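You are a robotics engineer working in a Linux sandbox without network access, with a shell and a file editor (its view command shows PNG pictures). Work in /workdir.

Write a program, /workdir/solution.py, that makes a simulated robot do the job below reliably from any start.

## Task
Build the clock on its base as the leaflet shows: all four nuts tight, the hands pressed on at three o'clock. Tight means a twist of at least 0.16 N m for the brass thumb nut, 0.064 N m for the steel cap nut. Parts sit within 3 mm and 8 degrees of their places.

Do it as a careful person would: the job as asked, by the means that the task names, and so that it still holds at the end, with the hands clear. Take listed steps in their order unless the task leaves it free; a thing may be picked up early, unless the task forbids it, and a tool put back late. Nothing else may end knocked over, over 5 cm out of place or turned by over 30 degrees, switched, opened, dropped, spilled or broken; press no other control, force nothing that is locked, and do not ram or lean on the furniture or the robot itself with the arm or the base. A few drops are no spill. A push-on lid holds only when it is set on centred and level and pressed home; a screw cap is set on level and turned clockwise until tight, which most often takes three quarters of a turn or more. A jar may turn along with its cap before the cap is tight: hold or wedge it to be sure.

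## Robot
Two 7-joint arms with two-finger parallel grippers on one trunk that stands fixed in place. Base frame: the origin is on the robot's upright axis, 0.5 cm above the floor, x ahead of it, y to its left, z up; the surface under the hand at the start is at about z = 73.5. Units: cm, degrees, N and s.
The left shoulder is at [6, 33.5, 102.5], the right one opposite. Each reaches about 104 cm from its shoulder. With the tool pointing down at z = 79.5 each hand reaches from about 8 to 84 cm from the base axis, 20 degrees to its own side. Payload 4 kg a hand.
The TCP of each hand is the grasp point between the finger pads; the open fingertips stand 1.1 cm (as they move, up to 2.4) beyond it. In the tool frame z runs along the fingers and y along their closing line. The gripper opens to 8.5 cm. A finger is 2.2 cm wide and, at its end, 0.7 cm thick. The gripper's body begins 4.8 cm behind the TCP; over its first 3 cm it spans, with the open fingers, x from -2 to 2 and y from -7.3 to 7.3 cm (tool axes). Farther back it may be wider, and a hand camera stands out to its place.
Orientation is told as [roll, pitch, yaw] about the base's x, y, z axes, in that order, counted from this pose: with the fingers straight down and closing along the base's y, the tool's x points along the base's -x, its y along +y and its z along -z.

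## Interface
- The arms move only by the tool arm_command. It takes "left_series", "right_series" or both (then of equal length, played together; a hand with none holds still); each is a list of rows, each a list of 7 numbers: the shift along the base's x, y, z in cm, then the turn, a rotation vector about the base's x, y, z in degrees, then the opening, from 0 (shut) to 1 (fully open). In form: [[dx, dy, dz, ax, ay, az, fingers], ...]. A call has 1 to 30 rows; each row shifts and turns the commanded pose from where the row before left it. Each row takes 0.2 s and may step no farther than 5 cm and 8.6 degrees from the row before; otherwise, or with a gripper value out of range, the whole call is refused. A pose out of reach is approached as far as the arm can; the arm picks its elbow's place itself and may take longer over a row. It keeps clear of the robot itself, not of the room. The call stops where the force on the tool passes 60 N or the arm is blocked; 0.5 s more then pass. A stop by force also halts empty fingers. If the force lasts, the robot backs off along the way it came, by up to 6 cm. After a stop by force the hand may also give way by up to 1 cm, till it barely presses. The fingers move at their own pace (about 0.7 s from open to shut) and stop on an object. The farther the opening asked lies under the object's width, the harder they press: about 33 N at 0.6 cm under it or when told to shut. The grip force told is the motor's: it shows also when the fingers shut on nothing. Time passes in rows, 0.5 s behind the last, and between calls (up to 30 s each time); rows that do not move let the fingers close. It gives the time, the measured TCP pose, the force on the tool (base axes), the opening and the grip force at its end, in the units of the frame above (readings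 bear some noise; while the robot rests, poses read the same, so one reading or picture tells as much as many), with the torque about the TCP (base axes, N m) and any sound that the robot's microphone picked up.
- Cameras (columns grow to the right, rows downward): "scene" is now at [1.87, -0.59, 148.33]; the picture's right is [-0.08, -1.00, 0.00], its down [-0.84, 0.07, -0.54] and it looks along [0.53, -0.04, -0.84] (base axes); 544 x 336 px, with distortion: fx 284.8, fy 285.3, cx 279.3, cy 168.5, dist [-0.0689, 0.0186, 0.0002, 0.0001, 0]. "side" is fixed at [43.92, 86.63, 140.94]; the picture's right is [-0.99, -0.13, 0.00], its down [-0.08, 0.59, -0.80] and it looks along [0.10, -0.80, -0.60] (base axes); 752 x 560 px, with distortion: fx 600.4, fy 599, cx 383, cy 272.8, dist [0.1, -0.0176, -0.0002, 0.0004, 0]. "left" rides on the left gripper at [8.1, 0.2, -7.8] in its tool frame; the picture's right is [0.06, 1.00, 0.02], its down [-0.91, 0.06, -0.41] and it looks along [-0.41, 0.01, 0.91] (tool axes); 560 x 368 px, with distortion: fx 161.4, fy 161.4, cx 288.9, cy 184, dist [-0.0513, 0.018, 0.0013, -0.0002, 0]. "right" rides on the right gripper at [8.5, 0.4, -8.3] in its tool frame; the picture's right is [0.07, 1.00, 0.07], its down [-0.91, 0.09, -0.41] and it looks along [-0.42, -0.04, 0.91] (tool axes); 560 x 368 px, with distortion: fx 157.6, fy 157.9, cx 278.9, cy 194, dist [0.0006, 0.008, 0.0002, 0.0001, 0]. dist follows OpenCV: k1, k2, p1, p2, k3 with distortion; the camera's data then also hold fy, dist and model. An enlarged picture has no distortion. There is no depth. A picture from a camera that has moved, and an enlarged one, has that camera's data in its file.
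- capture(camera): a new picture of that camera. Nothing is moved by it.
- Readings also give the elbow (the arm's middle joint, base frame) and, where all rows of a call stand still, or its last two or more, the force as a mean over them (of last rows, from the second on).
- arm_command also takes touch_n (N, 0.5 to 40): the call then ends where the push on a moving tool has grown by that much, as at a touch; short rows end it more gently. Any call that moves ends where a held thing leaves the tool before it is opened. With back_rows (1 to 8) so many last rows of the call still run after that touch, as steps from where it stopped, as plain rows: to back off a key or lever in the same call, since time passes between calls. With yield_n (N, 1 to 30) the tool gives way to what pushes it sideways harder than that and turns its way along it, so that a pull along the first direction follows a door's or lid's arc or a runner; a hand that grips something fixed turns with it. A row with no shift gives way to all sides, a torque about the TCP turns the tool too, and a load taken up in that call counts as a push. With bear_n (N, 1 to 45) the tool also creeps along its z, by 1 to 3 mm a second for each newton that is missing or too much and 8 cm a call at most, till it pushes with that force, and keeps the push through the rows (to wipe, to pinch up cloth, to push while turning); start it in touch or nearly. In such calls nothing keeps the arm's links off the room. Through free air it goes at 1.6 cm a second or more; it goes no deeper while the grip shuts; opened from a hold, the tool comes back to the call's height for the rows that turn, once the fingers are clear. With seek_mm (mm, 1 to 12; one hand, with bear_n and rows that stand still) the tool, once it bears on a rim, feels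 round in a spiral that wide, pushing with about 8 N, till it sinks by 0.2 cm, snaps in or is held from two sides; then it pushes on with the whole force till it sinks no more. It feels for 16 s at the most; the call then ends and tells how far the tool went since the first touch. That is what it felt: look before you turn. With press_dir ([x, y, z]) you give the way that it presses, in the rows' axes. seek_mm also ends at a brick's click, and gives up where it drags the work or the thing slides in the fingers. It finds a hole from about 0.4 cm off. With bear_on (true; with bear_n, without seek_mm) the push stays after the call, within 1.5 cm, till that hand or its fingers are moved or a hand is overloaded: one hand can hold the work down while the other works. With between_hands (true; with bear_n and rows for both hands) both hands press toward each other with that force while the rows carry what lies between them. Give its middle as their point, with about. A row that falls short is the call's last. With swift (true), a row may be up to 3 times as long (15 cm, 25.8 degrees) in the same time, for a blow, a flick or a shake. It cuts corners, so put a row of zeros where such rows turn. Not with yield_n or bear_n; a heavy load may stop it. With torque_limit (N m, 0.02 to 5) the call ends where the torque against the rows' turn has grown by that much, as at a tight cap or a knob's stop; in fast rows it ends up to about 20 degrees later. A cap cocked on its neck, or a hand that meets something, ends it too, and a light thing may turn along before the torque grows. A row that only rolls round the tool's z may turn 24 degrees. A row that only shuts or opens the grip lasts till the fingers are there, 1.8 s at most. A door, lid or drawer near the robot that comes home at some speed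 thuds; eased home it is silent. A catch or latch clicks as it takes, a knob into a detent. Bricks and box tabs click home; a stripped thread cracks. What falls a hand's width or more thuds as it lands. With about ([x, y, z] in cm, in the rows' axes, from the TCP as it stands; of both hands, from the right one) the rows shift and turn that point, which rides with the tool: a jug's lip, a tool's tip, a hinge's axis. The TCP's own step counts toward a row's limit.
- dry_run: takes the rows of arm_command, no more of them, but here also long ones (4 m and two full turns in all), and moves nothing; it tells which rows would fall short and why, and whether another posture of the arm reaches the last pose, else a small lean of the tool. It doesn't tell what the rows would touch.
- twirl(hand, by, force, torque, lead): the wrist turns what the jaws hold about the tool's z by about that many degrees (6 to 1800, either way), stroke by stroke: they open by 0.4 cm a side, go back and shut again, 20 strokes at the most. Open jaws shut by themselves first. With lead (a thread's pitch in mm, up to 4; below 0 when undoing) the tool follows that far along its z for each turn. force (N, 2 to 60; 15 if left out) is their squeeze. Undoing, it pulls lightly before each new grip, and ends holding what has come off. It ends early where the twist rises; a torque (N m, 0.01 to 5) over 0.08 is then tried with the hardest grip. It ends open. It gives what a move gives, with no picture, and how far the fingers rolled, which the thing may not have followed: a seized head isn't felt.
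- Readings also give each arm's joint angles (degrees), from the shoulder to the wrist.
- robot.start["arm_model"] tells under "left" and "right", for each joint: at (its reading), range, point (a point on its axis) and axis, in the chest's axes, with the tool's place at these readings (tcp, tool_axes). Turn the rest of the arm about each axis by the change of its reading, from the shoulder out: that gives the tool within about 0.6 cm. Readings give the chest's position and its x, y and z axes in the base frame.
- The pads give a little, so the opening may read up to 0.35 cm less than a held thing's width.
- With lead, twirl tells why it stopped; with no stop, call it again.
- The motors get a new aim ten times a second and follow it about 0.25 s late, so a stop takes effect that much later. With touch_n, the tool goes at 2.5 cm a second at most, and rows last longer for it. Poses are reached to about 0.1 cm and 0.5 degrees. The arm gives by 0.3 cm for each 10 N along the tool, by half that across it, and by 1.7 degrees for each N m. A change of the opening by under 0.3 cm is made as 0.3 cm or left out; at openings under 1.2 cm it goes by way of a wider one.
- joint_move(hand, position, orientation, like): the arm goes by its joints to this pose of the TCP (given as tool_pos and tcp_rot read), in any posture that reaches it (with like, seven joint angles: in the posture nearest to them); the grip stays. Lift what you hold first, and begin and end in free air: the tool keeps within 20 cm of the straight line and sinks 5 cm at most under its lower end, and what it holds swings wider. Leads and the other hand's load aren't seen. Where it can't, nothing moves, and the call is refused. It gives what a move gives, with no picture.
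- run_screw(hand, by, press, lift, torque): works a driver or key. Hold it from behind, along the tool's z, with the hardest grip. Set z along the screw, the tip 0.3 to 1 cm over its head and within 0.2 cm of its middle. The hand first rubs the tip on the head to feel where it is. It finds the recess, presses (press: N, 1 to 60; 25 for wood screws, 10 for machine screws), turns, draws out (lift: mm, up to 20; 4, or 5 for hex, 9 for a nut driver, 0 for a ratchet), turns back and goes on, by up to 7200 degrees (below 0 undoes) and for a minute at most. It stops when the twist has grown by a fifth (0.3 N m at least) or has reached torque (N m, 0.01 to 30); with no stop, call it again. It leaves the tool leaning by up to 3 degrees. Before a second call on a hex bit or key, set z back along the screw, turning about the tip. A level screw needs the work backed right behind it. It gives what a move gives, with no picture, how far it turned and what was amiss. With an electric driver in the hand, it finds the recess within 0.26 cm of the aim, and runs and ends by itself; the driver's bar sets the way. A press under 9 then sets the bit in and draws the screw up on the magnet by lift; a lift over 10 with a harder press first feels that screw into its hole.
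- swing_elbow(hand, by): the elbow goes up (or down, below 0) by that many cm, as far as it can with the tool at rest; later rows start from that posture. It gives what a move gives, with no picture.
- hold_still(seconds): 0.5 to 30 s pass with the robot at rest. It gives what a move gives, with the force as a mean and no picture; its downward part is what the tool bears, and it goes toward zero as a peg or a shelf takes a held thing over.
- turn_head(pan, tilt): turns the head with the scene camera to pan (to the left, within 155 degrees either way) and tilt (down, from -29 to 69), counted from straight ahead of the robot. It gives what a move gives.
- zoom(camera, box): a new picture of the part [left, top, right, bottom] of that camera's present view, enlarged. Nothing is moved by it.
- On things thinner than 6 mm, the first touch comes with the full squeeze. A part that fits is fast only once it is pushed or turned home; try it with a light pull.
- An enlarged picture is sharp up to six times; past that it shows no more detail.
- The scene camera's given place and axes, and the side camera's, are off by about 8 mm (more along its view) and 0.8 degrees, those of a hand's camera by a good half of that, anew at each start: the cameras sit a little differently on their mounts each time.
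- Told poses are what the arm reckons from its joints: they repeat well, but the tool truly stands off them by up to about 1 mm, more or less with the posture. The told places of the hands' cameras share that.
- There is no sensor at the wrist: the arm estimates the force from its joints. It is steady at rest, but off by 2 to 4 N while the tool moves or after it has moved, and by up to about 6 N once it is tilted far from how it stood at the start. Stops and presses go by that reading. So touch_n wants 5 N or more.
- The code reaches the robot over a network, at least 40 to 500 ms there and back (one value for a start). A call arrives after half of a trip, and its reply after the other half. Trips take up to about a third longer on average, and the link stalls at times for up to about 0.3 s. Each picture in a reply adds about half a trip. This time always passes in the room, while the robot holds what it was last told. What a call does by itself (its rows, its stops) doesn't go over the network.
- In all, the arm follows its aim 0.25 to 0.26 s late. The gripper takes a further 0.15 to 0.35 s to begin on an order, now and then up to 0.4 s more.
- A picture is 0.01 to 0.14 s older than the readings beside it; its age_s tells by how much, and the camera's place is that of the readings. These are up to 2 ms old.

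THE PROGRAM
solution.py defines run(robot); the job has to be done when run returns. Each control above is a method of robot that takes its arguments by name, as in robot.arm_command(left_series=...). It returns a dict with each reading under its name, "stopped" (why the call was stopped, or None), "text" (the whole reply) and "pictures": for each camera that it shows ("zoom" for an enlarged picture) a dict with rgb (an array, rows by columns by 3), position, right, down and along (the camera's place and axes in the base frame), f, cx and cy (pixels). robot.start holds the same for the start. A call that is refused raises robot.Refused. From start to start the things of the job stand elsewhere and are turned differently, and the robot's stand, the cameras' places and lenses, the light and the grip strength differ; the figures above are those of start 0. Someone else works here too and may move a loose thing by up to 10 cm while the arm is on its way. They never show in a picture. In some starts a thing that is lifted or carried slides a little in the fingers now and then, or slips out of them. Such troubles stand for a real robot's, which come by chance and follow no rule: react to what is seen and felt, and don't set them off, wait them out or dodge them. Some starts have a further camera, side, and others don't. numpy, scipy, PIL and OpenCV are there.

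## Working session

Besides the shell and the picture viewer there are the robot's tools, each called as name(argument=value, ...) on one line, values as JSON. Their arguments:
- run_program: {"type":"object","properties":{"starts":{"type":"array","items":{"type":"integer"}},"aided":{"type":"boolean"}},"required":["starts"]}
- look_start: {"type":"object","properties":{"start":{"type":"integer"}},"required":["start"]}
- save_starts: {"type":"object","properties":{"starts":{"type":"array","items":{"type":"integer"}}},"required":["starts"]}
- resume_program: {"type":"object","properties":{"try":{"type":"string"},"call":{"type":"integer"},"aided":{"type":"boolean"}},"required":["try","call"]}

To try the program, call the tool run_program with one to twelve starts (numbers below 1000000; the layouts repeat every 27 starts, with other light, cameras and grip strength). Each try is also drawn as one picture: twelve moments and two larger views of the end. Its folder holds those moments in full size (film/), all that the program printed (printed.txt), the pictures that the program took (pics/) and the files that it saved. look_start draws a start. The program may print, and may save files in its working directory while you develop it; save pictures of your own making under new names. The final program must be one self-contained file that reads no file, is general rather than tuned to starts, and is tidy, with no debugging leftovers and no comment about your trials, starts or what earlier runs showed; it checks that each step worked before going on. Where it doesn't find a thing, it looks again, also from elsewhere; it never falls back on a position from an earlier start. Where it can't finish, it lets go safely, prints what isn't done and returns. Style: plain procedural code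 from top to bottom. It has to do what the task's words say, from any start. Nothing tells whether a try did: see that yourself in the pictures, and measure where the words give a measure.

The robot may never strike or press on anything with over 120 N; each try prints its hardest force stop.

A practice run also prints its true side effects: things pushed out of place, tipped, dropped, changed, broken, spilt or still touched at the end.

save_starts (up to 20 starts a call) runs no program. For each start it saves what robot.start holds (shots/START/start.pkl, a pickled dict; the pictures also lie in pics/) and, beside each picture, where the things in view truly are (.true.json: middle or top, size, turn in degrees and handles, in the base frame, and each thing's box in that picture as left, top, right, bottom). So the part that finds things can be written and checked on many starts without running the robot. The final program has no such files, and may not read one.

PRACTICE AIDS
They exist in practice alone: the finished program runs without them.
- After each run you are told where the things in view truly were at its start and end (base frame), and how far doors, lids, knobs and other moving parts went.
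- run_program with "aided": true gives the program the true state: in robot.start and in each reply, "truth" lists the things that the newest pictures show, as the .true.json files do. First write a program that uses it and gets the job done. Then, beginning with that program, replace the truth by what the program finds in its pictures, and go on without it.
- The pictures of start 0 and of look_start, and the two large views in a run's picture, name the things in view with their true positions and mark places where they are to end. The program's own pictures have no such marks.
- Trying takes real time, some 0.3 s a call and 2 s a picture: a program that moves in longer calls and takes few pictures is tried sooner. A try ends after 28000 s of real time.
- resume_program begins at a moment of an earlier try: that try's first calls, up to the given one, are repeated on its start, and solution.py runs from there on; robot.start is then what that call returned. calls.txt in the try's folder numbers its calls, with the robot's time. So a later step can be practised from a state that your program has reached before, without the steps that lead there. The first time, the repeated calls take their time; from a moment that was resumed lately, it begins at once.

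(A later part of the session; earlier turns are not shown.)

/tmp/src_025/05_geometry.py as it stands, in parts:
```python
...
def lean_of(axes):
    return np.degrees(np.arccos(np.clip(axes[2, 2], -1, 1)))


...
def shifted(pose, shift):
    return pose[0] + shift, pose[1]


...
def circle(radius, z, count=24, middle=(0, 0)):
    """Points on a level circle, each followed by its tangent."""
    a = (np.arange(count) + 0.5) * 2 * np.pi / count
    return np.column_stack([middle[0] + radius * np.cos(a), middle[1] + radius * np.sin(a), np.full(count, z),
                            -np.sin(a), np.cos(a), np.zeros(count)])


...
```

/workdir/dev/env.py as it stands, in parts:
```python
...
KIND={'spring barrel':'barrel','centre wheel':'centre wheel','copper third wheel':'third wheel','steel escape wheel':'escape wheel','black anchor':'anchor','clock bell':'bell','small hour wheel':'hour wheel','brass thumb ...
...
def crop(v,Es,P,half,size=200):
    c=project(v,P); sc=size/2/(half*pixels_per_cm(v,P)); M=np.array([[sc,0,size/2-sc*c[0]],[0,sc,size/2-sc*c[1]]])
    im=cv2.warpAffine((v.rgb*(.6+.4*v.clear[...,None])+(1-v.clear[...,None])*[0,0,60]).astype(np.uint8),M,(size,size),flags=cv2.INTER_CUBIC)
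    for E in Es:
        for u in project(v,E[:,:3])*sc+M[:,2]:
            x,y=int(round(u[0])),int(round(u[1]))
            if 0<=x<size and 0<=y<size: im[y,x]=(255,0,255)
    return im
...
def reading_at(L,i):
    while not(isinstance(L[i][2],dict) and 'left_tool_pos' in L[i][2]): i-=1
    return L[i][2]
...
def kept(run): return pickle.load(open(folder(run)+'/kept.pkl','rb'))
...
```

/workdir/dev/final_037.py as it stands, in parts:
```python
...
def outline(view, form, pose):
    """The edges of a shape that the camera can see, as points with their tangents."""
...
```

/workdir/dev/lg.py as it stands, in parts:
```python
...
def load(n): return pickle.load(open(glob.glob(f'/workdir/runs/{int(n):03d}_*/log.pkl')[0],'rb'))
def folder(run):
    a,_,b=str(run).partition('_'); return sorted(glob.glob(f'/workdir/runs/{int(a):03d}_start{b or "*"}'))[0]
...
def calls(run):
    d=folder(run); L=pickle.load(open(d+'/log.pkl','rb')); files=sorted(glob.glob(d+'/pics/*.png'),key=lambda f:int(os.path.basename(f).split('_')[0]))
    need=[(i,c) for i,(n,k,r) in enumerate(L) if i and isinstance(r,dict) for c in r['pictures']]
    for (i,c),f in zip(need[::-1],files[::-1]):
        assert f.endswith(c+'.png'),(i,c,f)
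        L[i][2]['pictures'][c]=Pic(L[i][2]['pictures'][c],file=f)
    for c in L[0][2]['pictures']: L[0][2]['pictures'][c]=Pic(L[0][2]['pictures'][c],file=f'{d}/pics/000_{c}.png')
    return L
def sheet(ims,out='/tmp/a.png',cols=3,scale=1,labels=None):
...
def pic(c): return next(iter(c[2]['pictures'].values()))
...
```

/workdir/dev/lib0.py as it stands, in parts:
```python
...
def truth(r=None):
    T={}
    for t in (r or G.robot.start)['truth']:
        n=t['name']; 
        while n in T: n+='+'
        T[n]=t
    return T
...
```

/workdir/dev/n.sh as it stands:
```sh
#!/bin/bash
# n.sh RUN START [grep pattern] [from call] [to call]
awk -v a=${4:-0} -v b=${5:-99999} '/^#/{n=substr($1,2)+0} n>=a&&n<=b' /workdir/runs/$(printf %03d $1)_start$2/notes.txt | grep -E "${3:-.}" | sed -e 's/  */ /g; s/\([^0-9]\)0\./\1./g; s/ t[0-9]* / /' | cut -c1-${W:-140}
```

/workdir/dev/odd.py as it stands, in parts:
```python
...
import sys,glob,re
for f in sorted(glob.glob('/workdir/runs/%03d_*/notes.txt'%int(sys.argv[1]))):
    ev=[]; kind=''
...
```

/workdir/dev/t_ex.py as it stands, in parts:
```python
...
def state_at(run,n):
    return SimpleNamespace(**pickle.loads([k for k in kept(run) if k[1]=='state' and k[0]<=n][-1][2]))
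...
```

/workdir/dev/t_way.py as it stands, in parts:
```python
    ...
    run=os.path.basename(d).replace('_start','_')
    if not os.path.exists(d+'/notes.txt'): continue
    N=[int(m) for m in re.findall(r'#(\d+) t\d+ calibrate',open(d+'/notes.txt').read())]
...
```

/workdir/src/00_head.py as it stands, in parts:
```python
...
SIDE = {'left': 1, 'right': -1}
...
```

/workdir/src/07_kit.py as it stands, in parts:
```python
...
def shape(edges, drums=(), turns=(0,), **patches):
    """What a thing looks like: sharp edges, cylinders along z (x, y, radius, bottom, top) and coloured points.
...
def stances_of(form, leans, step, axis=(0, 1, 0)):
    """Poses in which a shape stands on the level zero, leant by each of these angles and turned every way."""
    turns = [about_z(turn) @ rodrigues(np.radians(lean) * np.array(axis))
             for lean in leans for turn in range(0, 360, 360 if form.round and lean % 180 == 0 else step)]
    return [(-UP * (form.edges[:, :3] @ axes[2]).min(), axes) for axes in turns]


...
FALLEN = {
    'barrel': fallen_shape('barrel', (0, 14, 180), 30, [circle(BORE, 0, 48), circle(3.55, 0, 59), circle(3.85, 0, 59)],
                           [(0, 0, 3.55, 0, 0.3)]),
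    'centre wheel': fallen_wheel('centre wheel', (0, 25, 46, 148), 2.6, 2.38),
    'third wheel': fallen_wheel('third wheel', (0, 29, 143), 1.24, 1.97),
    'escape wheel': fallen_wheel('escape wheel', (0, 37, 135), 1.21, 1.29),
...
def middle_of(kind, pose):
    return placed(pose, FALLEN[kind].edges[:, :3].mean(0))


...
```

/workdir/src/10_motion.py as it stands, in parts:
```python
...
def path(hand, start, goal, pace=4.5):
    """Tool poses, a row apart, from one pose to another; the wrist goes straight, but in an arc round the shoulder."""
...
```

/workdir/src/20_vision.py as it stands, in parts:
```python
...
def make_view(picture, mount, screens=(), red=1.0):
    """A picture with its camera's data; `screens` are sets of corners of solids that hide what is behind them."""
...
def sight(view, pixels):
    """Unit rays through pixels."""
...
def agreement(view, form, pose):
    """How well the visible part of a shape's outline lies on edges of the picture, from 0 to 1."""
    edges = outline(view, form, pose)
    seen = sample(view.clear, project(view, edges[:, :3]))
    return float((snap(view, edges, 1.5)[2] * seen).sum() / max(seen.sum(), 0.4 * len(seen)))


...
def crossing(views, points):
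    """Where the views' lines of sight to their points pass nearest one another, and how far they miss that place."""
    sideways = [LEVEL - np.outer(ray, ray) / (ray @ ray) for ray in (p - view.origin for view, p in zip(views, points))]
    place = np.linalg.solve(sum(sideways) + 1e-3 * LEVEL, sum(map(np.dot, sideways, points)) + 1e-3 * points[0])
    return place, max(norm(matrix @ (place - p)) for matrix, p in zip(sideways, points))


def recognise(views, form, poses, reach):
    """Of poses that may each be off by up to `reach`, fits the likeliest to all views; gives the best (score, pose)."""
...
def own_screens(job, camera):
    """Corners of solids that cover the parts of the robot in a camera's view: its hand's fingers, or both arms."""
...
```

run_program(starts=[352], aided=true)

```text
start 352: the program ran to its end; ended at 2284 s after 1248 calls; force stops 0; side effects: none; picture: runs/038_start352/film.png
truly, at the start (base frame, cm): clock base middle [67.3, 13.9, 79.5], turned -73.0 degrees; spring barrel middle [46.7, 35.1, 74.2], turned -20.0 degrees; centre wheel middle [62.4, 53.8, 76.2], turned -122.0 degrees; copper third wheel middle [45.1, 13.5, 74.5], turned 112.0 degrees; steel escape wheel middle [54.5, 51.0, 74.4], turned 1.0 degrees; black anchor middle [84.6, 20.7, 74.0], turned 101.0 degrees; brass bridge middle [52.0, 9.2, 74.7], turned -73.0 degrees; clock bell middle [57.8, -21.6, 74.3], turned 19.0 degrees; small hour wheel middle [46.3, 2.0, 74.0], turned 26.0 degrees; dial ring middle [75.9, -18.3, 74.0], turned -68.0 degrees; brass thumb nut middle [75.6, 50.6, 73.8], turned -56.0 degrees; brass thumb nut middle [51.0, -20.5, 73.8], turned -109.0 degrees; brass thumb nut middle [62.2, -28.9, 73.8], turned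 -129.0 degrees; short hour hand middle [55.9, -28.3, 73.7], turned 113.0 degrees; long minute hand middle [89.6, -27.6, 73.7], turned -114.0 degrees; steel cap nut middle [45.6, 42.8, 73.9], turned -105.0 degrees
truly, at the end (base frame, cm): clock base middle [67.3, 13.9, 79.5], turned -73.0 degrees; spring barrel middle [66.0, 18.2, 76.6], turned -42.0 degrees; centre wheel middle [67.3, 13.9, 77.6], turned 169.0 degrees; copper third wheel middle [68.4, 10.4, 78.9], turned 92.0 degrees; steel escape wheel middle [69.4, 7.3, 79.4], turned -55.0 degrees; black anchor middle [70.1, 4.9, 79.8], turned -73.0 degrees; brass bridge middle [67.3, 13.9, 81.1], turned -73.0 degrees; clock bell middle [69.0, 25.4, 78.8], turned 67.0 degrees; small hour wheel middle [67.4, 13.9, 82.1], turned 17.0 degrees; dial ring middle [67.3, 13.9, 81.8], turned -73.0 degrees; brass thumb nut middle [63.9, 25.2, 81.9], turned -88.0 degrees; brass thumb nut middle [70.8, 2.6, 81.9], turned -98.0 degrees; brass thumb nut middle [69.0, 25.4, 80.4], turned -155.0 degrees; short hour hand middle [67.9, 11.9, 83.4], turned -74.0 degrees; long minute hand middle [70.4, 14.9, 84.3], turned -72.0 degrees; steel cap nut middle [67.3, 13.9, 85.5], turned -125.0 degrees
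The clock is built.
```

```bash
cd /workdir; python3 dev/odd.py 38; cat dev/mk.sh; cat dev/wrap.py; ls runs/037_start352/pics | wc -l;  ls runs/037_start352/pics | tail -50 | tr '\n' ' '; awk '{print $1,$2,$4}' runs/037_start352/calls.txt | grep -n turn_head | tr '\n' ';'
```

```text
352  | anchor anchor #263 RELAY x.63 again | thumb nut three #604 TIGHT False True | thumb nut bell #773 LOST x.74 again SLIP LOST x.74 again | cap nut centre #1155 seek gate1
#!/bin/bash
# mk.sh            -> dev solution;  mk.sh RUN STEP [extra.py] -> resume version (prints the call number)
cd /workdir
if [ -z "$1" ]; then cat src/*.py dev/wrap.py > solution.py; else
python3 - "$1" "$2" "$3" <<'P'
import sys; sys.path.insert(0,'/workdir/dev')
from lg import *
import zlib,base64
K=[k for k in pickle.load(open(folder(sys.argv[1])+'/kept.pkl','rb')) if k[1]=='state' and len(pickle.loads(k[2])['fitted'])==int(sys.argv[2].split(':')[0])]
n,_,blob=K[int((sys.argv[2]+':0').split(':')[1])]
s=''.join(open(f).read() for f in sorted(glob.glob('src/*.py')))+(open(sys.argv[3]).read() if sys.argv[3] else '')
s+=f'''
def run(robot):
    import pickle,zlib,base64
    job=SimpleNamespace(**pickle.loads(zlib.decompress(base64.b64decode({base64.b64encode(zlib.compress(blob))!r}))),robot=robot)
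    job.hands=getattr(job,'hands',list(SIDE)); assemble(job); retire(job)
'''+open('dev/wrap.py').read()
open('solution.py','w').write(s); print('resume',os.path.basename(folder(sys.argv[1])),'call',n)
P
fi
python3 -c "import solution"


# ======== dev wrapper
import pickle as _pk, traceback as _tb, time as _tm
np.set_printoptions(precision=2, suppress=True, linewidth=200)
_KIND = {'spring barrel':'barrel','centre wheel':'centre wheel','copper third wheel':'third wheel','steel escape wheel':'escape wheel','black anchor':'anchor','clock bell':'bell','small hour wheel':'hour wheel','brass thumb nut':'thumb nut','short hour hand':'hour hand','long minute hand':'minute hand','steel cap nut':'cap nut','brass bridge':'bridge','dial ring':'dial','clock base':'base'}
_NOTES = []; _KEPT = []
def note(*a, keep=None):
    _NOTES.append('#%d t%.0f ' % (LOGGED.n, LOGGED.t) + ' '.join(str(round(float(x), 2) if isinstance(x, (float, np.floating)) else x) for x in a))
    if keep is not None: _KEPT.append((LOGGED.n, a[0], keep))
def _tpose(t):
    k = _KIND[t['name']]; yaw = t['yaw'] + {'anchor': 180, 'minute hand': 90}.get(k, 0); off = {'anchor': .43, 'hour hand': 2.13, 'minute hand': 3.2}.get(k, 0)
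    return np.r_[t['centre'][:2], t['foot_top_z'][0]] - about_z(yaw)[:, 0] * off, yaw, t['tilt']
def off_truth(job, kind, pose):
    T = [_tpose(t) for t in LOGGED.truth if _KIND.get(t['name']) == kind]
    if not T: return '-'
    p, yaw, tilt = min(T, key=lambda t: norm(t[0] - pose[0]))
    return 'off %s %s tilt %s' % (pose[0] - p, round(wrap(bearing(pose[1][:, 0]) - yaw), 1) if len(like_poses(kind, pose)) < 3 else '', tilt)
def snapshot(job):
    d = {k: v for k, v in vars(job).items() if k not in ('robot', 'reading', 'lenses')}
    d['reading'] = {k: v for k, v in job.reading.items() if k not in ('pictures', 'truth')}
    d['lenses'] = {c: SimpleNamespace(**{k: x for k, x in vars(v).items() if k not in ('rgb', 'clear', 'gx', 'gy', 'layers')}) for c, v in job.lenses.items()}
    return _pk.dumps(d)
class _Logged:
    def __init__(s, robot):
        s.r = robot; s.start = robot.start; s.Refused = robot.Refused; s.log = []; s.n = 0; s.t = 0; s.truth = []; s.add('start', {}, robot.start)
    def add(s, name, k, r):
        d = dict(r); d['pictures'] = {c: {a: b for a, b in p.items() if a != 'rgb'} for c, p in r.get('pictures', {}).items()}
        s.log.append((name, k, d)); s.t = r.get('time', s.t)
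        if d['pictures']: s.truth = r.get('truth') or []
    def __getattr__(s, name):
        def f(**k):
            try: r = getattr(s.r, name)(**k)
            except s.Refused as e:
                note('REFUSED', name, e); raise
            s.n += 1; s.add(name, k, r)
            if name not in ('capture', 'zoom'):
                ex = [l[:100] for l in r['text'].split('\n') if not l.startswith(('left_', 'right_', 'time', 'chest', 'head')) and 'joints allow' not in l and 'as was asked' not in l and 'amount asked' not in l]
                if ex: note('  >>', ex)
            return r
        return f
_run = run
def run(robot):
    global LOGGED
    LOGGED = w = _Logged(robot); t = _tm.time(); c = _tm.process_time()
    try: _run(w)
    except Exception: note(_tb.format_exc())
    note('calls', w.n, 'real', round(_tm.time() - t), 'cpu', round(_tm.process_time() - c))
    _pk.dump(w.log, open('log.pkl', 'wb')); _pk.dump(_KEPT, open('kept.pkl', 'wb')); open('notes.txt', 'w').write('\n'.join(_NOTES) + '\n')
690
646_zoom.json 646_zoom.png 647_zoom.json 647_zoom.png 650_zoom.json 650_zoom.png 656_zoom.json 656_zoom.png 661_scene.json 661_scene.png 662_zoom.json 662_zoom.png 663_zoom.json 663_zoom.png 664_zoom.json 664_zoom.png 665_zoom.json 665_zoom.png 666_zoom.json 666_zoom.png 667_zoom.json 667_zoom.png 668_zoom.json 668_zoom.png 669_zoom.json 669_zoom.png 670_zoom.json 670_zoom.png 671_zoom.json 671_zoom.png 672_zoom.json 672_zoom.png 673_zoom.json 673_zoom.png 674_zoom.json 674_zoom.png 675_zoom.json 675_zoom.png 677_zoom.json 677_zoom.png 678_zoom.json 678_zoom.png 679_zoom.json 679_zoom.png 681_zoom.json 681_zoom.png 683_zoom.json 683_zoom.png 685_zoom.json 685_zoom.png 5:5 17.2 turn_head;8:8 21.2 turn_head;103:103 117.0 turn_head;208:208 319.2 turn_head;333:333 563.2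 turn_head;611:611 972.4 turn_head;
```

```bash
cd /workdir; cat > dev/up.py <<'E'
# up.py RUN_START a-b[,..] [cols] [scale]: pictures of a tidy (unlogged) try by call number
import sys; sys.path.insert(0,'/workdir/dev')
from lg import *
d=folder(sys.argv[1]); C=[l.split() for l in open(d+'/calls.txt') if l[0].isdigit()]
files=sorted(glob.glob(d+'/pics/*.png'),key=lambda f:int(os.path.basename(f).split('_')[0]))
need=[int(c[0]) for c in C if c[3] in('zoom','capture')]
M=dict(zip(need[::-1],files[::-1])); idx=[]
for a in sys.argv[2].split(','):
    lo,_,hi=a.partition('-'); idx+=[i for i in range(int(lo),int(hi or lo)+1) if i in M]
sheet([np.array(Image.open(M[i]).convert('RGB')) for i in idx],'/tmp/a.png',int(sys.argv[3]),float(sys.argv[4]),idx); print(len(idx))
E
python3 dev/up.py 37_352 300-334,560-600 7 0.4
```

```text
29
```

View /tmp/a.png

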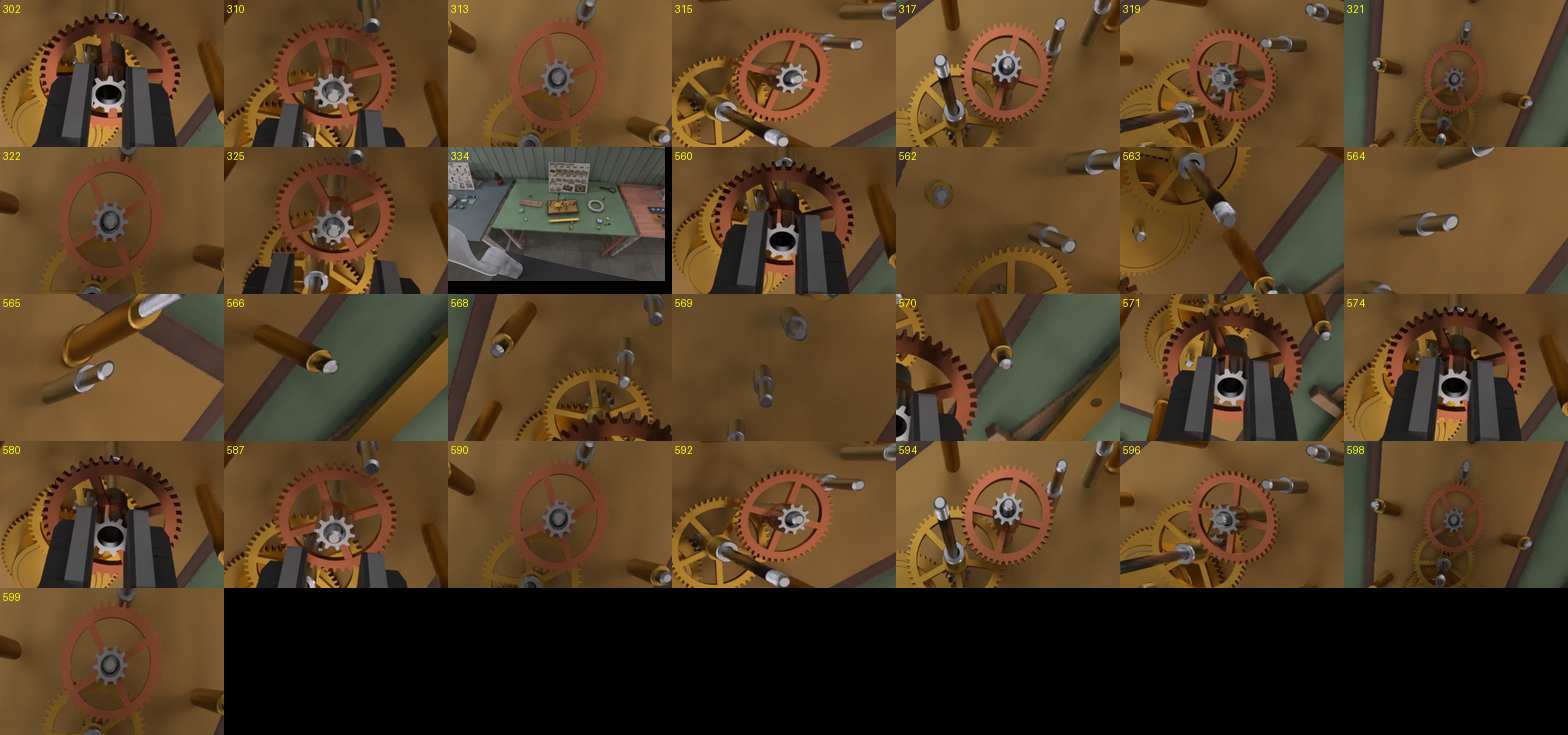

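```bash
cd /workdir; W=170 dev/n.sh 38 352 "seated|calibrate" ; cat > solution.py <<'E'
def run(robot):
    r = robot.capture(camera='left')
    for t in r['truth']:
        if 'wheel' in t['name'] or 'base' in t['name']:
            print(t['name'], t['centre'], t['foot_top_z'], t['tilt'])
E
python3 dev/up.py 37_352 598-612 4 0.6
```

```text
#24 calibrate right 10 [-.02 -.02 -.01 -.17 -.16 -.03] [67.4 13.71 73.69] [.01 .01]
#31 calibrate right 12 [ .05 .19 .06 -.18 -.25 -.09] [67.25 13.9 73.76] [.02 .02]
#39 calibrate right 10 [-.03 .09 .56 -.17 -.31 .05] [67.33 14.01 73.26] [.02 .03]
#47 calibrate right 12 [-.05 .03 .46 -.24 -.26 -.22] [67.36 14.01 73.35] [.02 .03]
#55 calibrate right 11 [ .01 .02 .56 -.29 -.4 .01] [67.35 14.01 73.24] [.02 .04]
#65 calibrate left 9 [-.01 -.01 -.01 .23 .04 -.01] [67.57 13.54 72.93] [.01 .01]
#73 calibrate left 11 [-.14 -.33 -.02 .28 .18 -.26] [67.47 13.88 72.84] [.01 .02]
#81 calibrate left 11 [-.33 -.23 -.48 .28 .16 -.16] [67.33 13.99 73.31] [.01 .02]
#89 calibrate left 12 [-.28 -.22 -.34 .25 .22 -.6 ] [67.31 13.92 73.17] [.02 .03]
#98 calibrate left 11 [-.28 -.21 -.36 .26 .2 -.58] [67.32 13.93 73.19] [.02 .03]
#154 seated barrel 2 .51 [ .02 -.02 .06] -.0 true off [-.09 .01 .03] tilt 1
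#190 seated centre wheel 2 .58 [.01 .02 . ] -.0 true off [ .02 -.03 .02] tilt 0
#225 seated third wheel 2 .61 [ .02 -.02 -.07] -.0 true off [.01 .04 .04] tilt 1
#263 seated escape wheel 2 .58 [.04 .03 .07] .0 true off [-.05 -.03 -.07] tilt 0
#319 seated anchor 2 .63 [ .02 -.01 -.01] -.85 true off [-.02 -.01 .04] .1 tilt 2
#360 seated bell 2 .62 [.01 .02 .08] .0 true off [-.07 .05 -.07] tilt 0
#410 seated bridge 2 .65 [ .03 -.02 .02] -.13 true off [ .02 .07 -.03] .1 tilt 0
#446 seated thumb nut 2 .69 [-.03 -.03 .68] -.0 true off [-.01 .08 -.64] tilt 0
#604 seated thumb nut 2 .69 [ . -. .02] .0 true off [-.04 .06 -.04] tilt 0
#651 seated thumb nut 2 .66 [-. .01 .01] .0 true off [-.03 .05 -.03] tilt 0
#694 seated thumb nut 2 .7 [-.02 -.01 .6 ] .0 true off [-.04 .03 -.6 ] tilt 0
#765 seated thumb nut 2 .61 [ .01 -.02 .03] .0 true off [-.07 .03 -.04] tilt 0
#872 seated thumb nut 2 .76 [ . -.02 .78] -.0 true off [ .04 .13 -.65] tilt 0
#946 seated thumb nut 2 .68 [-.01 -. .14] -.0 true off [ .01 .05 -.1 ] tilt 0
#983 seated hour wheel 2 .49 [.03 .03 .06] .0 true off [-.09 .05 -.01] tilt 0
#1025 seated dial 2 .8 [ .02 -.01 -.16] -.01 true off [.02 .11 .18] .0 tilt 0
#1056 seated hour hand 2 .61 [. .01 .09] -.73 true off [ .03 .05 -.08] 1.0 tilt 0
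#1070 seated hour hand 2 .61 [ .01 -.01 -.02] -.94 true off [.03 .05 .02] 1.0 tilt 0
#1109 seated minute hand 2 .7 [-.01 -.01 .14] -.23 true off [-.01 .14 .62] .0 tilt 6
#1122 seated minute hand 2 .7 [-. -.01 -.02] .73 true off [-.02 .1 .02] -1.0 tilt 0
#1162 seated cap nut 2 .68 [-.02 . .6 ] .0 true off [ .02 .05 -.63] tilt 0
#1242 seated cap nut 2 .75 [.01 .01 .01] .0 true off [ . .04 -.04] tilt 0
5
```

resume_program(try="037_start352", call=312, aided=true)

```text
start 352: the program ran to its end; ended at 527 s after 1 calls; force stops 0; side effects: none; picture: runs/039_start352/film.png
truly, at the start (base frame, cm): clock base middle [67.3, 13.9, 79.5], turned -73.0 degrees; spring barrel middle [46.7, 35.1, 74.2], turned -20.0 degrees; centre wheel middle [62.4, 53.8, 76.2], turned -122.0 degrees; copper third wheel middle [45.1, 13.5, 74.5], turned 112.0 degrees; steel escape wheel middle [54.5, 51.0, 74.4], turned 1.0 degrees; black anchor middle [84.6, 20.7, 74.0], turned 101.0 degrees; brass bridge middle [52.0, 9.2, 74.7], turned -73.0 degrees; clock bell middle [57.8, -21.6, 74.3], turned 19.0 degrees; small hour wheel middle [46.3, 2.0, 74.0], turned 26.0 degrees; dial ring middle [75.9, -18.3, 74.0], turned -68.0 degrees; brass thumb nut middle [75.6, 50.6, 73.8], turned -56.0 degrees; brass thumb nut middle [51.0, -20.5, 73.8], turned -109.0 degrees; brass thumb nut middle [62.2, -28.9, 73.8], turned -129.0 degrees; short hour hand middle [55.9, -28.3, 73.7], turned 113.0 degrees; long minute hand middle [89.6, -27.6, 73.7], turned -114.0 degrees; steel cap nut middle [45.6, 42.8, 73.9], turned -105.0 degrees
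truly, at the end (base frame, cm): clock base middle [67.3, 13.9, 79.5], turned -73.0 degrees; spring barrel middle [66.0, 18.2, 76.6], turned -42.0 degrees; centre wheel middle [67.3, 13.9, 77.6], turned 173.0 degrees; copper third wheel middle [68.4, 10.5, 78.9], turned 148.0 degrees; steel escape wheel middle [54.5, 51.0, 74.4], turned 1.0 degrees; black anchor middle [84.6, 20.7, 74.0], turned 101.0 degrees; brass bridge middle [52.0, 9.3, 74.7], turned -74.0 degrees; clock bell middle [57.8, -21.6, 74.3], turned 19.0 degrees; small hour wheel middle [46.3, 2.0, 74.0], turned 26.0 degrees; dial ring middle [75.9, -18.3, 74.0], turned -68.0 degrees; brass thumb nut middle [75.6, 50.6, 73.8], turned -56.0 degrees; brass thumb nut middle [51.0, -20.5, 73.8], turned -109.0 degrees; brass thumb nut middle [62.2, -28.9, 73.8], turned -129.0 degrees; short hour hand middle [55.9, -28.3, 73.7], turned 113.0 degrees; long minute hand middle [89.6, -27.6, 73.7], turned -114.0 degrees; steel cap nut middle [45.6, 42.8, 73.9], turned -105.0 degrees
clock base [67.3, 13.9, 79.5] [73.2, 85.8] 0
centre wheel [67.3, 13.9, 77.6] [75.6, 79.6] 1
copper third wheel [68.4, 10.5, 78.9] [77.6, 80.2] 180
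steel escape wheel [54.5, 51.0, 74.4] [73.2, 75.6] 0
small hour wheel [46.3, 2.0, 74.0] [73.2, 74.8] 0
```

```bash
cd /workdir; grep -H -E "seated.*tilt (1[0-9][0-9]|[2-9][0-9])" runs/*/notes.txt | cut -c1-170; echo; grep -H -E "examine (centre|third|escape) wheel" runs/0{2[4-9],3?}*/notes.txt | sed -e 's/runs\///; s/\/notes.txt//; s/  */ /g; s/_start/_/' | awk '$6>0.3' | sed -E 's/ t[0-9]+ examine//; s/gap.*off/off/' | cut -c1-120; python3 dev/up.py 37_352 196-206,232-292 8 0.35
```

```text
runs/018_start84/notes.txt:#775 t1241 seated thumb nut 2 0.65 [-0.    0.01  0.65] -0.0 true off [-0.08 -0.04 -0.8 ]  tilt 180
runs/018_start84/notes.txt:#908 t1535 seated thumb nut 2 0.67 [-0.08  0.1   0.11] 0.0 true off [-0.06 -0.01 -0.21]  tilt 180
runs/031_start221/notes.txt:#672 t1428 seated thumb nut 2 0.55 [-0.01  0.    0.59] 0.0 true off [-0.05 -0.03 -0.68]  tilt 180
runs/031_start221/notes.txt:#750 t1616 seated thumb nut 2 0.71 [-0.   -0.    0.06] -0.0 true off [-0.04 -0.02 -0.09]  tilt 180
runs/033_start282/notes.txt:#813 t1343 seated thumb nut 2 0.66 [ 0.01 -0.01  0.68] -0.0 true off [ 0.01  0.06 -0.71]  tilt 180
runs/033_start282/notes.txt:#892 t1513 seated thumb nut 2 0.65 [0.   0.   0.14] 0.0 true off [ 0.02  0.04 -0.14]  tilt 180
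runs/033_start288/notes.txt:#315 t546 seated anchor 2 0.2 [-0.02 -0.02  0.28] 18.59 true off [-1.21  0.05  1.75] -41.5 tilt 62

025_17:#252 escape wheel 0.44 lean 37.52 gap 0.14 [81.37 22.39 73.32] -
025_17:#270 escape wheel 0.41 lean 37.05 gap 0.16 [81.34 22.36 73.32] -
025_21:#260 escape wheel 0.68 lean 0.0 gap -0.05 [79.62 13.25 74.56] -
025_22:#219 third wheel 0.65 lean 0.0 gap -0.01 [63.24 30.19 74.93] -
025_24:#281 escape wheel 0.64 lean 0.0 gap 0.09 [47.23 19.45 74.8 ] -
031_216:#369 centre wheel 0.5 lean 148.97 off [ 0.16 -1.04 5.41] tilt 148
031_216:#393 centre wheel 0.62 lean 46.61 off [-0.48 -1.37 2.81] tilt 47
031_216:#482 third wheel 0.48 lean 51.42 off [0.88 0.58 2.52] tilt 51
031_216:#619 escape wheel 0.36 lean 168.72 off [ -3.53 -19.9 0.14] tilt 135
031_217:#250 centre wheel 0.6 lean 46.1 off [0.21 1.52 2.9 ] tilt 46
031_217:#371 third wheel 0.46 lean 141.36 off [ 0.02 -0.78 4.23] tilt 140
031_217:#427 third wheel 0.67 lean 0.0 off [ 0.07 0.01 -0.04] tilt 0
031_217:#552 escape wheel 0.66 lean 37.27 off [0.15 0.79 1.43] tilt 37
031_219:#314 escape wheel 0.67 lean 0.0 off [-0.07 -0.08 -0.02] tilt 0
031_220:#253 third wheel 0.49 lean 145.44 off [-0.73 -0.02 3.91] tilt 143
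031_220:#284 third wheel 0.72 lean 0.0 off [ 0.03 0.13 -0.09] tilt 0
031_221:#197 centre wheel 0.7 lean 46.49 off [1.21 0.73 2.82] tilt 47
031_222:#259 escape wheel 0.6 lean 0.0 off [0.01 0.08 0.02] tilt 0
032_272:#227 third wheel 0.7 lean 0.0 off [-0.02 -0.05 -0.1 ] tilt 0
032_273:#182 centre wheel 0.49 lean 46.62 off [-1.4 -0.68 2.84] tilt 47
033_285:#254 third wheel 0.67 lean 0.0 off [0.03 0.04 0.03] tilt 0
034_290:#314 escape wheel 0.41 lean 135.9 off [-0.79 0.34 3.35] tilt 135
034_290:#368 escape wheel 0.55 lean 0.0 off [0.01 0.02 0.09] tilt 0
035_325:#279 escape wheel 0.57 lean 0.0 off [-0.07 -0.03 0. ] tilt 0
035_326:#224 third wheel 0.74 lean 0.0 off [-0.04 0.06 -0.08] tilt 0
035_328:#304 escape wheel 0.64 lean 0.0 off [0.01 0.11 0. ] tilt 0
035_331:#251 escape wheel 0.61 lean 37.6 off [0.11 0.75 1.31] tilt 37
036_333:#235 third wheel 0.51 lean 142.95 off [ 0.44 -0.67 4.26] tilt 142
036_333:#258 third wheel 0.73 lean 0.0 off [ 0.06 0.01 -0.08] tilt 0
036_335:#198 centre wheel 0.58 lean 46.33 off [ 1.32 -0.79 2.34] tilt 47
036_335:#311 escape wheel 0.68 lean 0.0 off [-0.04 0.11 0.07] tilt 0
036_336:#289 escape wheel 0.4 lean 137.74 off [ 0.22 -0.85 3.36] tilt 135
036_336:#312 escape wheel 0.69 lean 0.0 off [-0.01 -0.04 -0.01] tilt 0
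036_338:#235 third wheel 0.38 lean 4.67 off [-0.23 -0.09 -0.03] tilt 0
036_338:#291 third wheel 0.39 lean 4.4 off [-0.27 -0.09 -0.02] tilt 0
036_341:#265 escape wheel 0.66 lean 0.0 off [-0.13 0.03 -0.1 ] tilt 0
31
```

View /tmp/a.png

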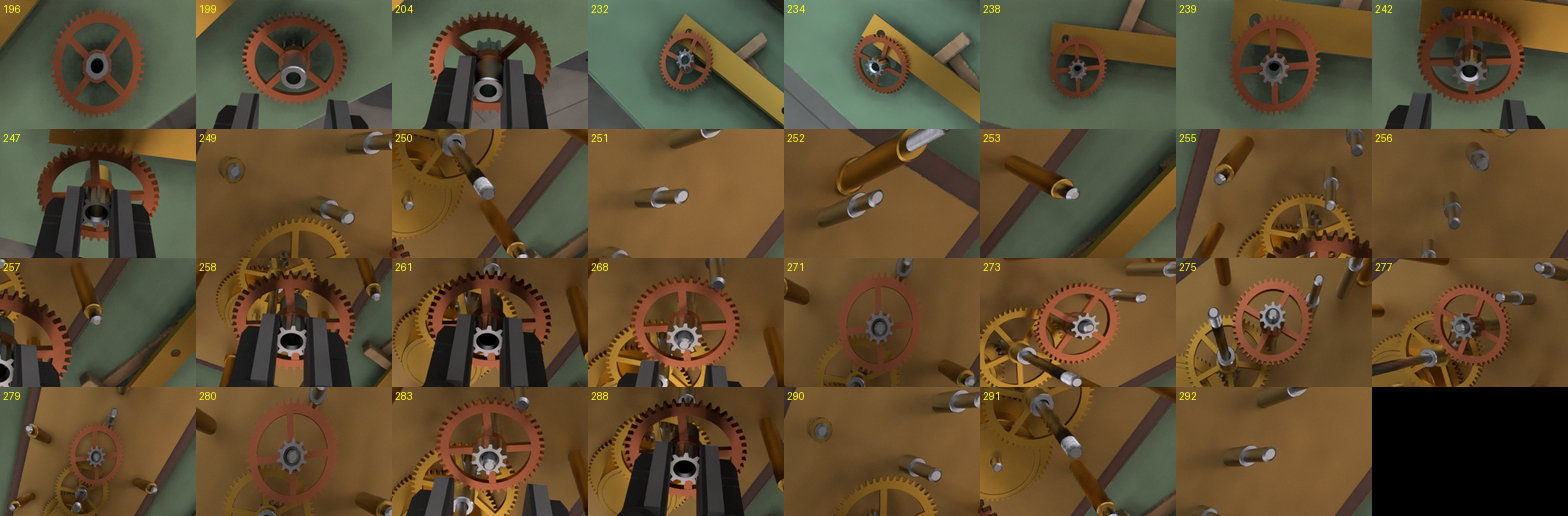

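```bash
cd /workdir; cat runs/037_start352/pics/$(ls runs/037_start352/pics | grep zoom.json | head -1); cat >> dev/env.py <<'E'

import json
def tidy_views(run,numbers,job,cam):
    d=folder(run); C=[l.split() for l in open(d+'/calls.txt') if l[0].isdigit()]
    files=sorted(glob.glob(d+'/pics/*.png'),key=lambda f:int(os.path.basename(f).split('_')[0]))
    M=dict(zip([int(c[0]) for c in C if c[3] in('zoom','capture')][::-1],files[::-1]))
    return [make_view({**json.load(open(M[n][:-3]+'json')),'rgb':np.array(Image.open(M[n]).convert('RGB'))},job.mounts[cam],(),job.reds[cam]) for n in numbers]
E
cat > /tmp/t.py <<'E'
import sys; sys.path.insert(0,'/workdir/dev')
from env import *
from t_ex import *
job=state_at('38_352',230)
for cam in SIDE:
  for nums,h in (((230,232,234),.4),((273,275,277),5)):
    views=tidy_views('37_352',nums,job,cam)
    mid=crossing(views,[v.origin+20*sight(v,v.size/2) for v in views])[0]
    form=FALLEN['third wheel']
    for lean in (0,29,143,180):
        P=[shifted(s,np.append((mid-middle_of('third wheel',s))[:2],job.base[0][2]+h)) for s in stances_of(form,[lean],12)]
        s,p=recognise(views,form,P,3); print(cam,nums,lean,round(s,2),round(lean_of(p[1])),p[0])
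E
python3 /tmp/t.py
```

```text
{"position": [2.48, 1.11, 149.09], "right": [0.1357, -0.9908, 0.0], "down": [-0.7811, -0.107, -0.6152], "along": [0.6095, 0.0835, -0.7884], "f": 1304.6, "cx": 308.4, "cy": 269.6, "age_s": 0.098}left (230, 232, 234) 0 0.22 2 [47.383 19.336 74.44 ]
left (230, 232, 234) 29 0.25 22 [47.575 19.995 74.225]
left (230, 232, 234) 143 0.23 149 [46.96  19.21  76.276]
left (230, 232, 234) 180 0.25 173 [47.152 19.418 76.633]
left (273, 275, 277) 0 0.44 0 [68.418 10.481 78.113]
left (273, 275, 277) 29 0.19 29 [68.923 11.022 77.511]
left (273, 275, 277) 143 0.2 140 [67.928 10.68  79.569]
left (273, 275, 277) 180 0.46 180 [68.422 10.468 80.302]
right (230, 232, 234) 0 0.3 5 [46.918 18.888 73.533]
right (230, 232, 234) 29 0.33 19 [47.22  18.941 73.803]
right (230, 232, 234) 143 0.37 160 [46.659 18.678 75.667]
right (230, 232, 234) 180 0.53 169 [46.706 18.728 75.957]
right (273, 275, 277) 0 0.26 4 [67.537 10.718 77.179]
right (273, 275, 277) 29 0.17 27 [67.529 10.173 77.826]
right (273, 275, 277) 143 0.18 145 [67.459 10.435 78.309]
right (273, 275, 277) 180 0.24 176 [67.57  10.551 79.423]
```

```bash
cd /workdir; cp dev/final_037.py solution.py; cat > /tmp/t.py <<'E'
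import sys; sys.path.insert(0,'/workdir/dev')
from env import *
from t_ex import *
job=state_at('38_352',230); ims=[]
for cam,nums,h in (('right',(230,232,234),.4),('left',(273,275,277),5)):
    views=tidy_views('37_352',nums,job,cam)
    mid=crossing(views,[v.origin+20*sight(v,v.size/2) for v in views])[0]
    form=FALLEN['third wheel']
    for lean in (0,180):
        P=[shifted(s,np.append((mid-middle_of('third wheel',s))[:2],job.base[0][2]+h)) for s in stances_of(form,[lean],12)]
        s,p=recognise(views,form,P,3); print(cam,nums,lean,round(s,2),round(lean_of(p[1])),p[0])
        ims+=[crop(v,[outline(v,form,p)],middle_of('third wheel',p),2.8,380) for v in views[:2]]
sheet(ims,cols=4)
E
python3 /tmp/t.py
```

```text
right (230, 232, 234) 0 0.3 5 [46.918 18.888 73.533]
right (230, 232, 234) 180 0.53 169 [46.706 18.728 75.957]
left (273, 275, 277) 0 0.44 0 [68.418 10.481 78.113]
left (273, 275, 277) 180 0.46 180 [68.422 10.468 80.302]
```

View /tmp/a.png

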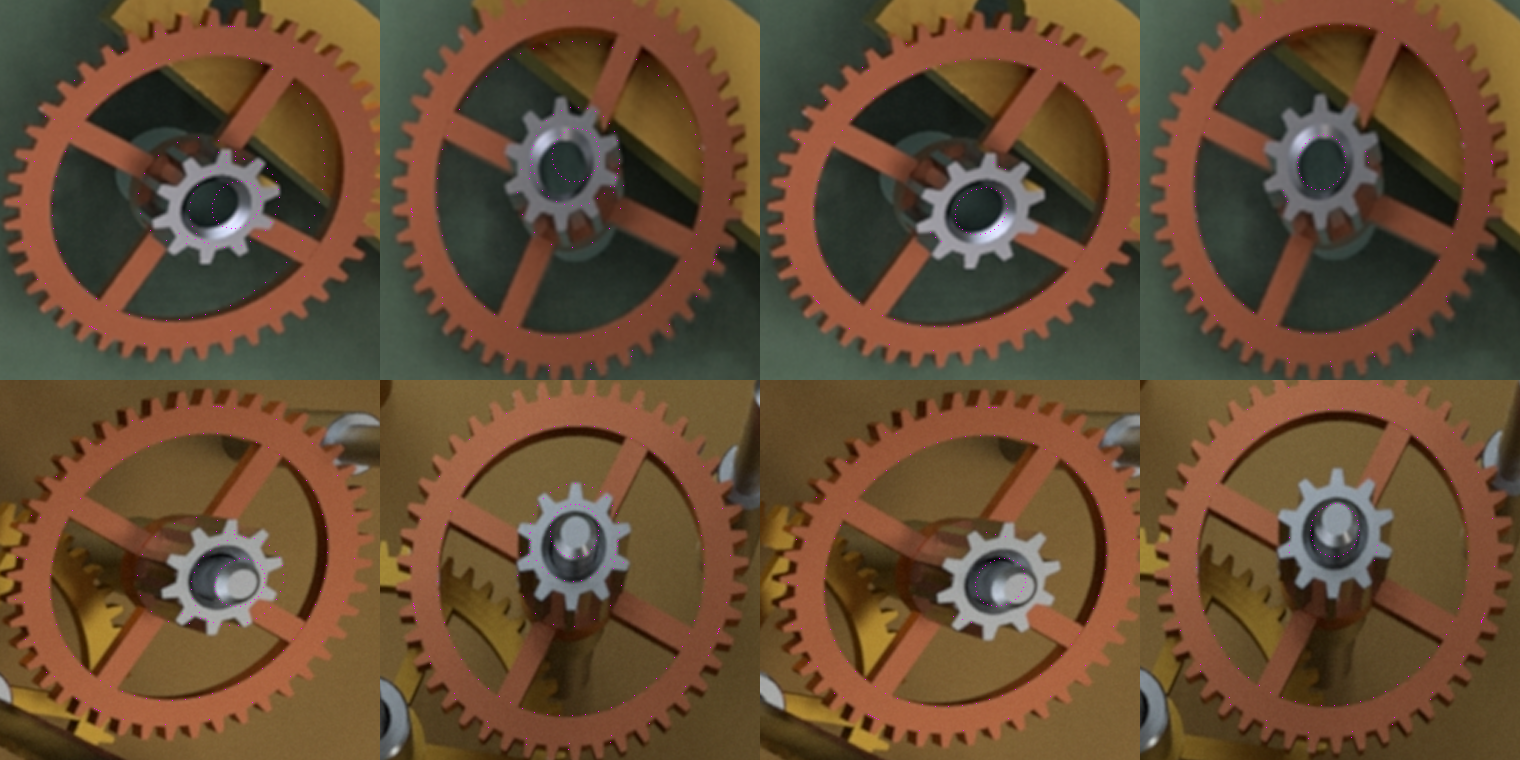

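```bash
cd /workdir; cat > dev/t_all.py <<'E'
# all logged examinations with a true pose near the found one
import sys; sys.path.insert(0,'/workdir/dev')
from env import *
from t_ex import state_at
def examinations(runs):
    for d in sorted(d for r in runs for d in glob.glob('/workdir/runs/%03d_*'%r)):
        if not os.path.exists(d+'/kept.pkl'): continue
        run=os.path.basename(d).replace('_start','_'); K=[k for k in kept(run) if k[1]=='examine']
        if not K: continue
        L=calls(run)
        for n,_,k in K:
            kind,pose,mounts=k[:3]; idx=[i for i in range(n+1) if L[i][0] in('zoom','capture')][-3:]
            T=[t for i in idx for t in L[i][2].get('truth') or [] if KIND.get(t['name'])==kind]
            job=state_at(run,n); views=[]
            for i in idx:
                cam=L[i][1]['camera']; job.reading=reading_at(L,i)
                views.append(make_view(pic(L[i]),mounts[cam],own_screens(job,cam),job.reds[cam]))
            mid=crossing(views,[v.origin+20*sight(v,v.size/2) for v in views])[0]
            t=min(T,key=lambda t:norm((t['centre']-mid)[:2]),default=None)
            if t and norm((t['centre']-mid)[:2])>3.5: t=None
            yield SimpleNamespace(run=run,n=n,kind=kind,pose=pose,views=views,job=job,truth=t,mid=mid)
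E
cat > /tmp/t.py <<'E'
import sys; sys.path.insert(0,'/workdir/dev')
from t_all import *
R=np.arange(.3,.62,.025); print(R); ims=[];lab=[]
for e in examinations(range(31,39)):
    if e.truth and e.truth['tilt']>100 and abs(lean_of(e.pose[1])-e.truth['tilt'])<10:
        print(e.run,e.n,e.kind,e.truth['tilt'],np.round([np.mean([agreement(v,shape([circle(r,0,32)]),e.pose) for v in e.views]) for r in R],2))
        ims+=[crop(v,[],e.pose[0],2.2,250) for v in e.views[:2]]; lab+=[e.kind]*2
sheet(ims,cols=6,labels=lab)
E
python3 /tmp/t.py
```

```text
[0.3   0.325 0.35  0.375 0.4   0.425 0.45  0.475 0.5   0.525 0.55  0.575 0.6  ]
031_216 369 centre wheel 148 [0.54 0.55 0.55 0.47 0.42 0.42 0.45 0.46 0.48 0.45 0.43 0.42 0.41]
031_216 631 escape wheel 135 [0.38 0.37 0.38 0.45 0.53 0.63 0.68 0.68 0.62 0.52 0.44 0.45 0.44]
031_217 371 third wheel 140 [0.43 0.46 0.47 0.47 0.52 0.63 0.66 0.61 0.54 0.45 0.41 0.42 0.42]
031_220 253 third wheel 143 [0.75 0.8  0.71 0.52 0.39 0.36 0.39 0.43 0.45 0.45 0.42 0.36 0.33]
031_220 400 anchor 127 [0.4  0.44 0.48 0.52 0.57 0.58 0.59 0.57 0.53 0.5  0.48 0.49 0.49]
031_220 442 anchor 127 [0.48 0.46 0.46 0.45 0.48 0.52 0.55 0.57 0.55 0.5  0.47 0.46 0.45]
031_220 474 anchor 127 [0.48 0.47 0.46 0.48 0.51 0.54 0.56 0.55 0.53 0.47 0.44 0.44 0.44]
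031_220 497 anchor 127 [0.19 0.22 0.29 0.37 0.45 0.52 0.57 0.59 0.54 0.5  0.51 0.52 0.5 ]
031_220 687 bell 180 [0.1  0.1  0.12 0.14 0.16 0.16 0.17 0.17 0.17 0.17 0.18 0.17 0.16]
031_220 768 bell 180 [0.09 0.1  0.11 0.12 0.13 0.14 0.15 0.15 0.16 0.18 0.2  0.21 0.19]
031_220 863 bell 169 [0.11 0.09 0.08 0.07 0.07 0.08 0.08 0.08 0.09 0.11 0.1  0.09 0.09]
031_220 917 bell 180 [0.14 0.11 0.1  0.09 0.09 0.09 0.1  0.11 0.11 0.12 0.12 0.11 0.1 ]
031_220 1040 bell 180 [0.09 0.11 0.12 0.13 0.14 0.16 0.18 0.17 0.15 0.13 0.11 0.1  0.1 ]
031_220 1093 bell 180 [0.11 0.13 0.14 0.14 0.14 0.14 0.15 0.16 0.16 0.15 0.13 0.12 0.12]
031_220 1166 bell 180 [0.1  0.13 0.14 0.15 0.15 0.15 0.15 0.15 0.16 0.17 0.16 0.15 0.14]
034_290 314 escape wheel 135 [0.39 0.4  0.36 0.35 0.37 0.48 0.55 0.55 0.48 0.4  0.33 0.3  0.31]
036_333 235 third wheel 142 [0.34 0.38 0.4  0.39 0.42 0.54 0.66 0.68 0.61 0.49 0.42 0.43 0.45]
036_336 289 escape wheel 135 [0.55 0.55 0.5  0.43 0.41 0.42 0.46 0.47 0.46 0.47 0.48 0.49 0.5 ]
```

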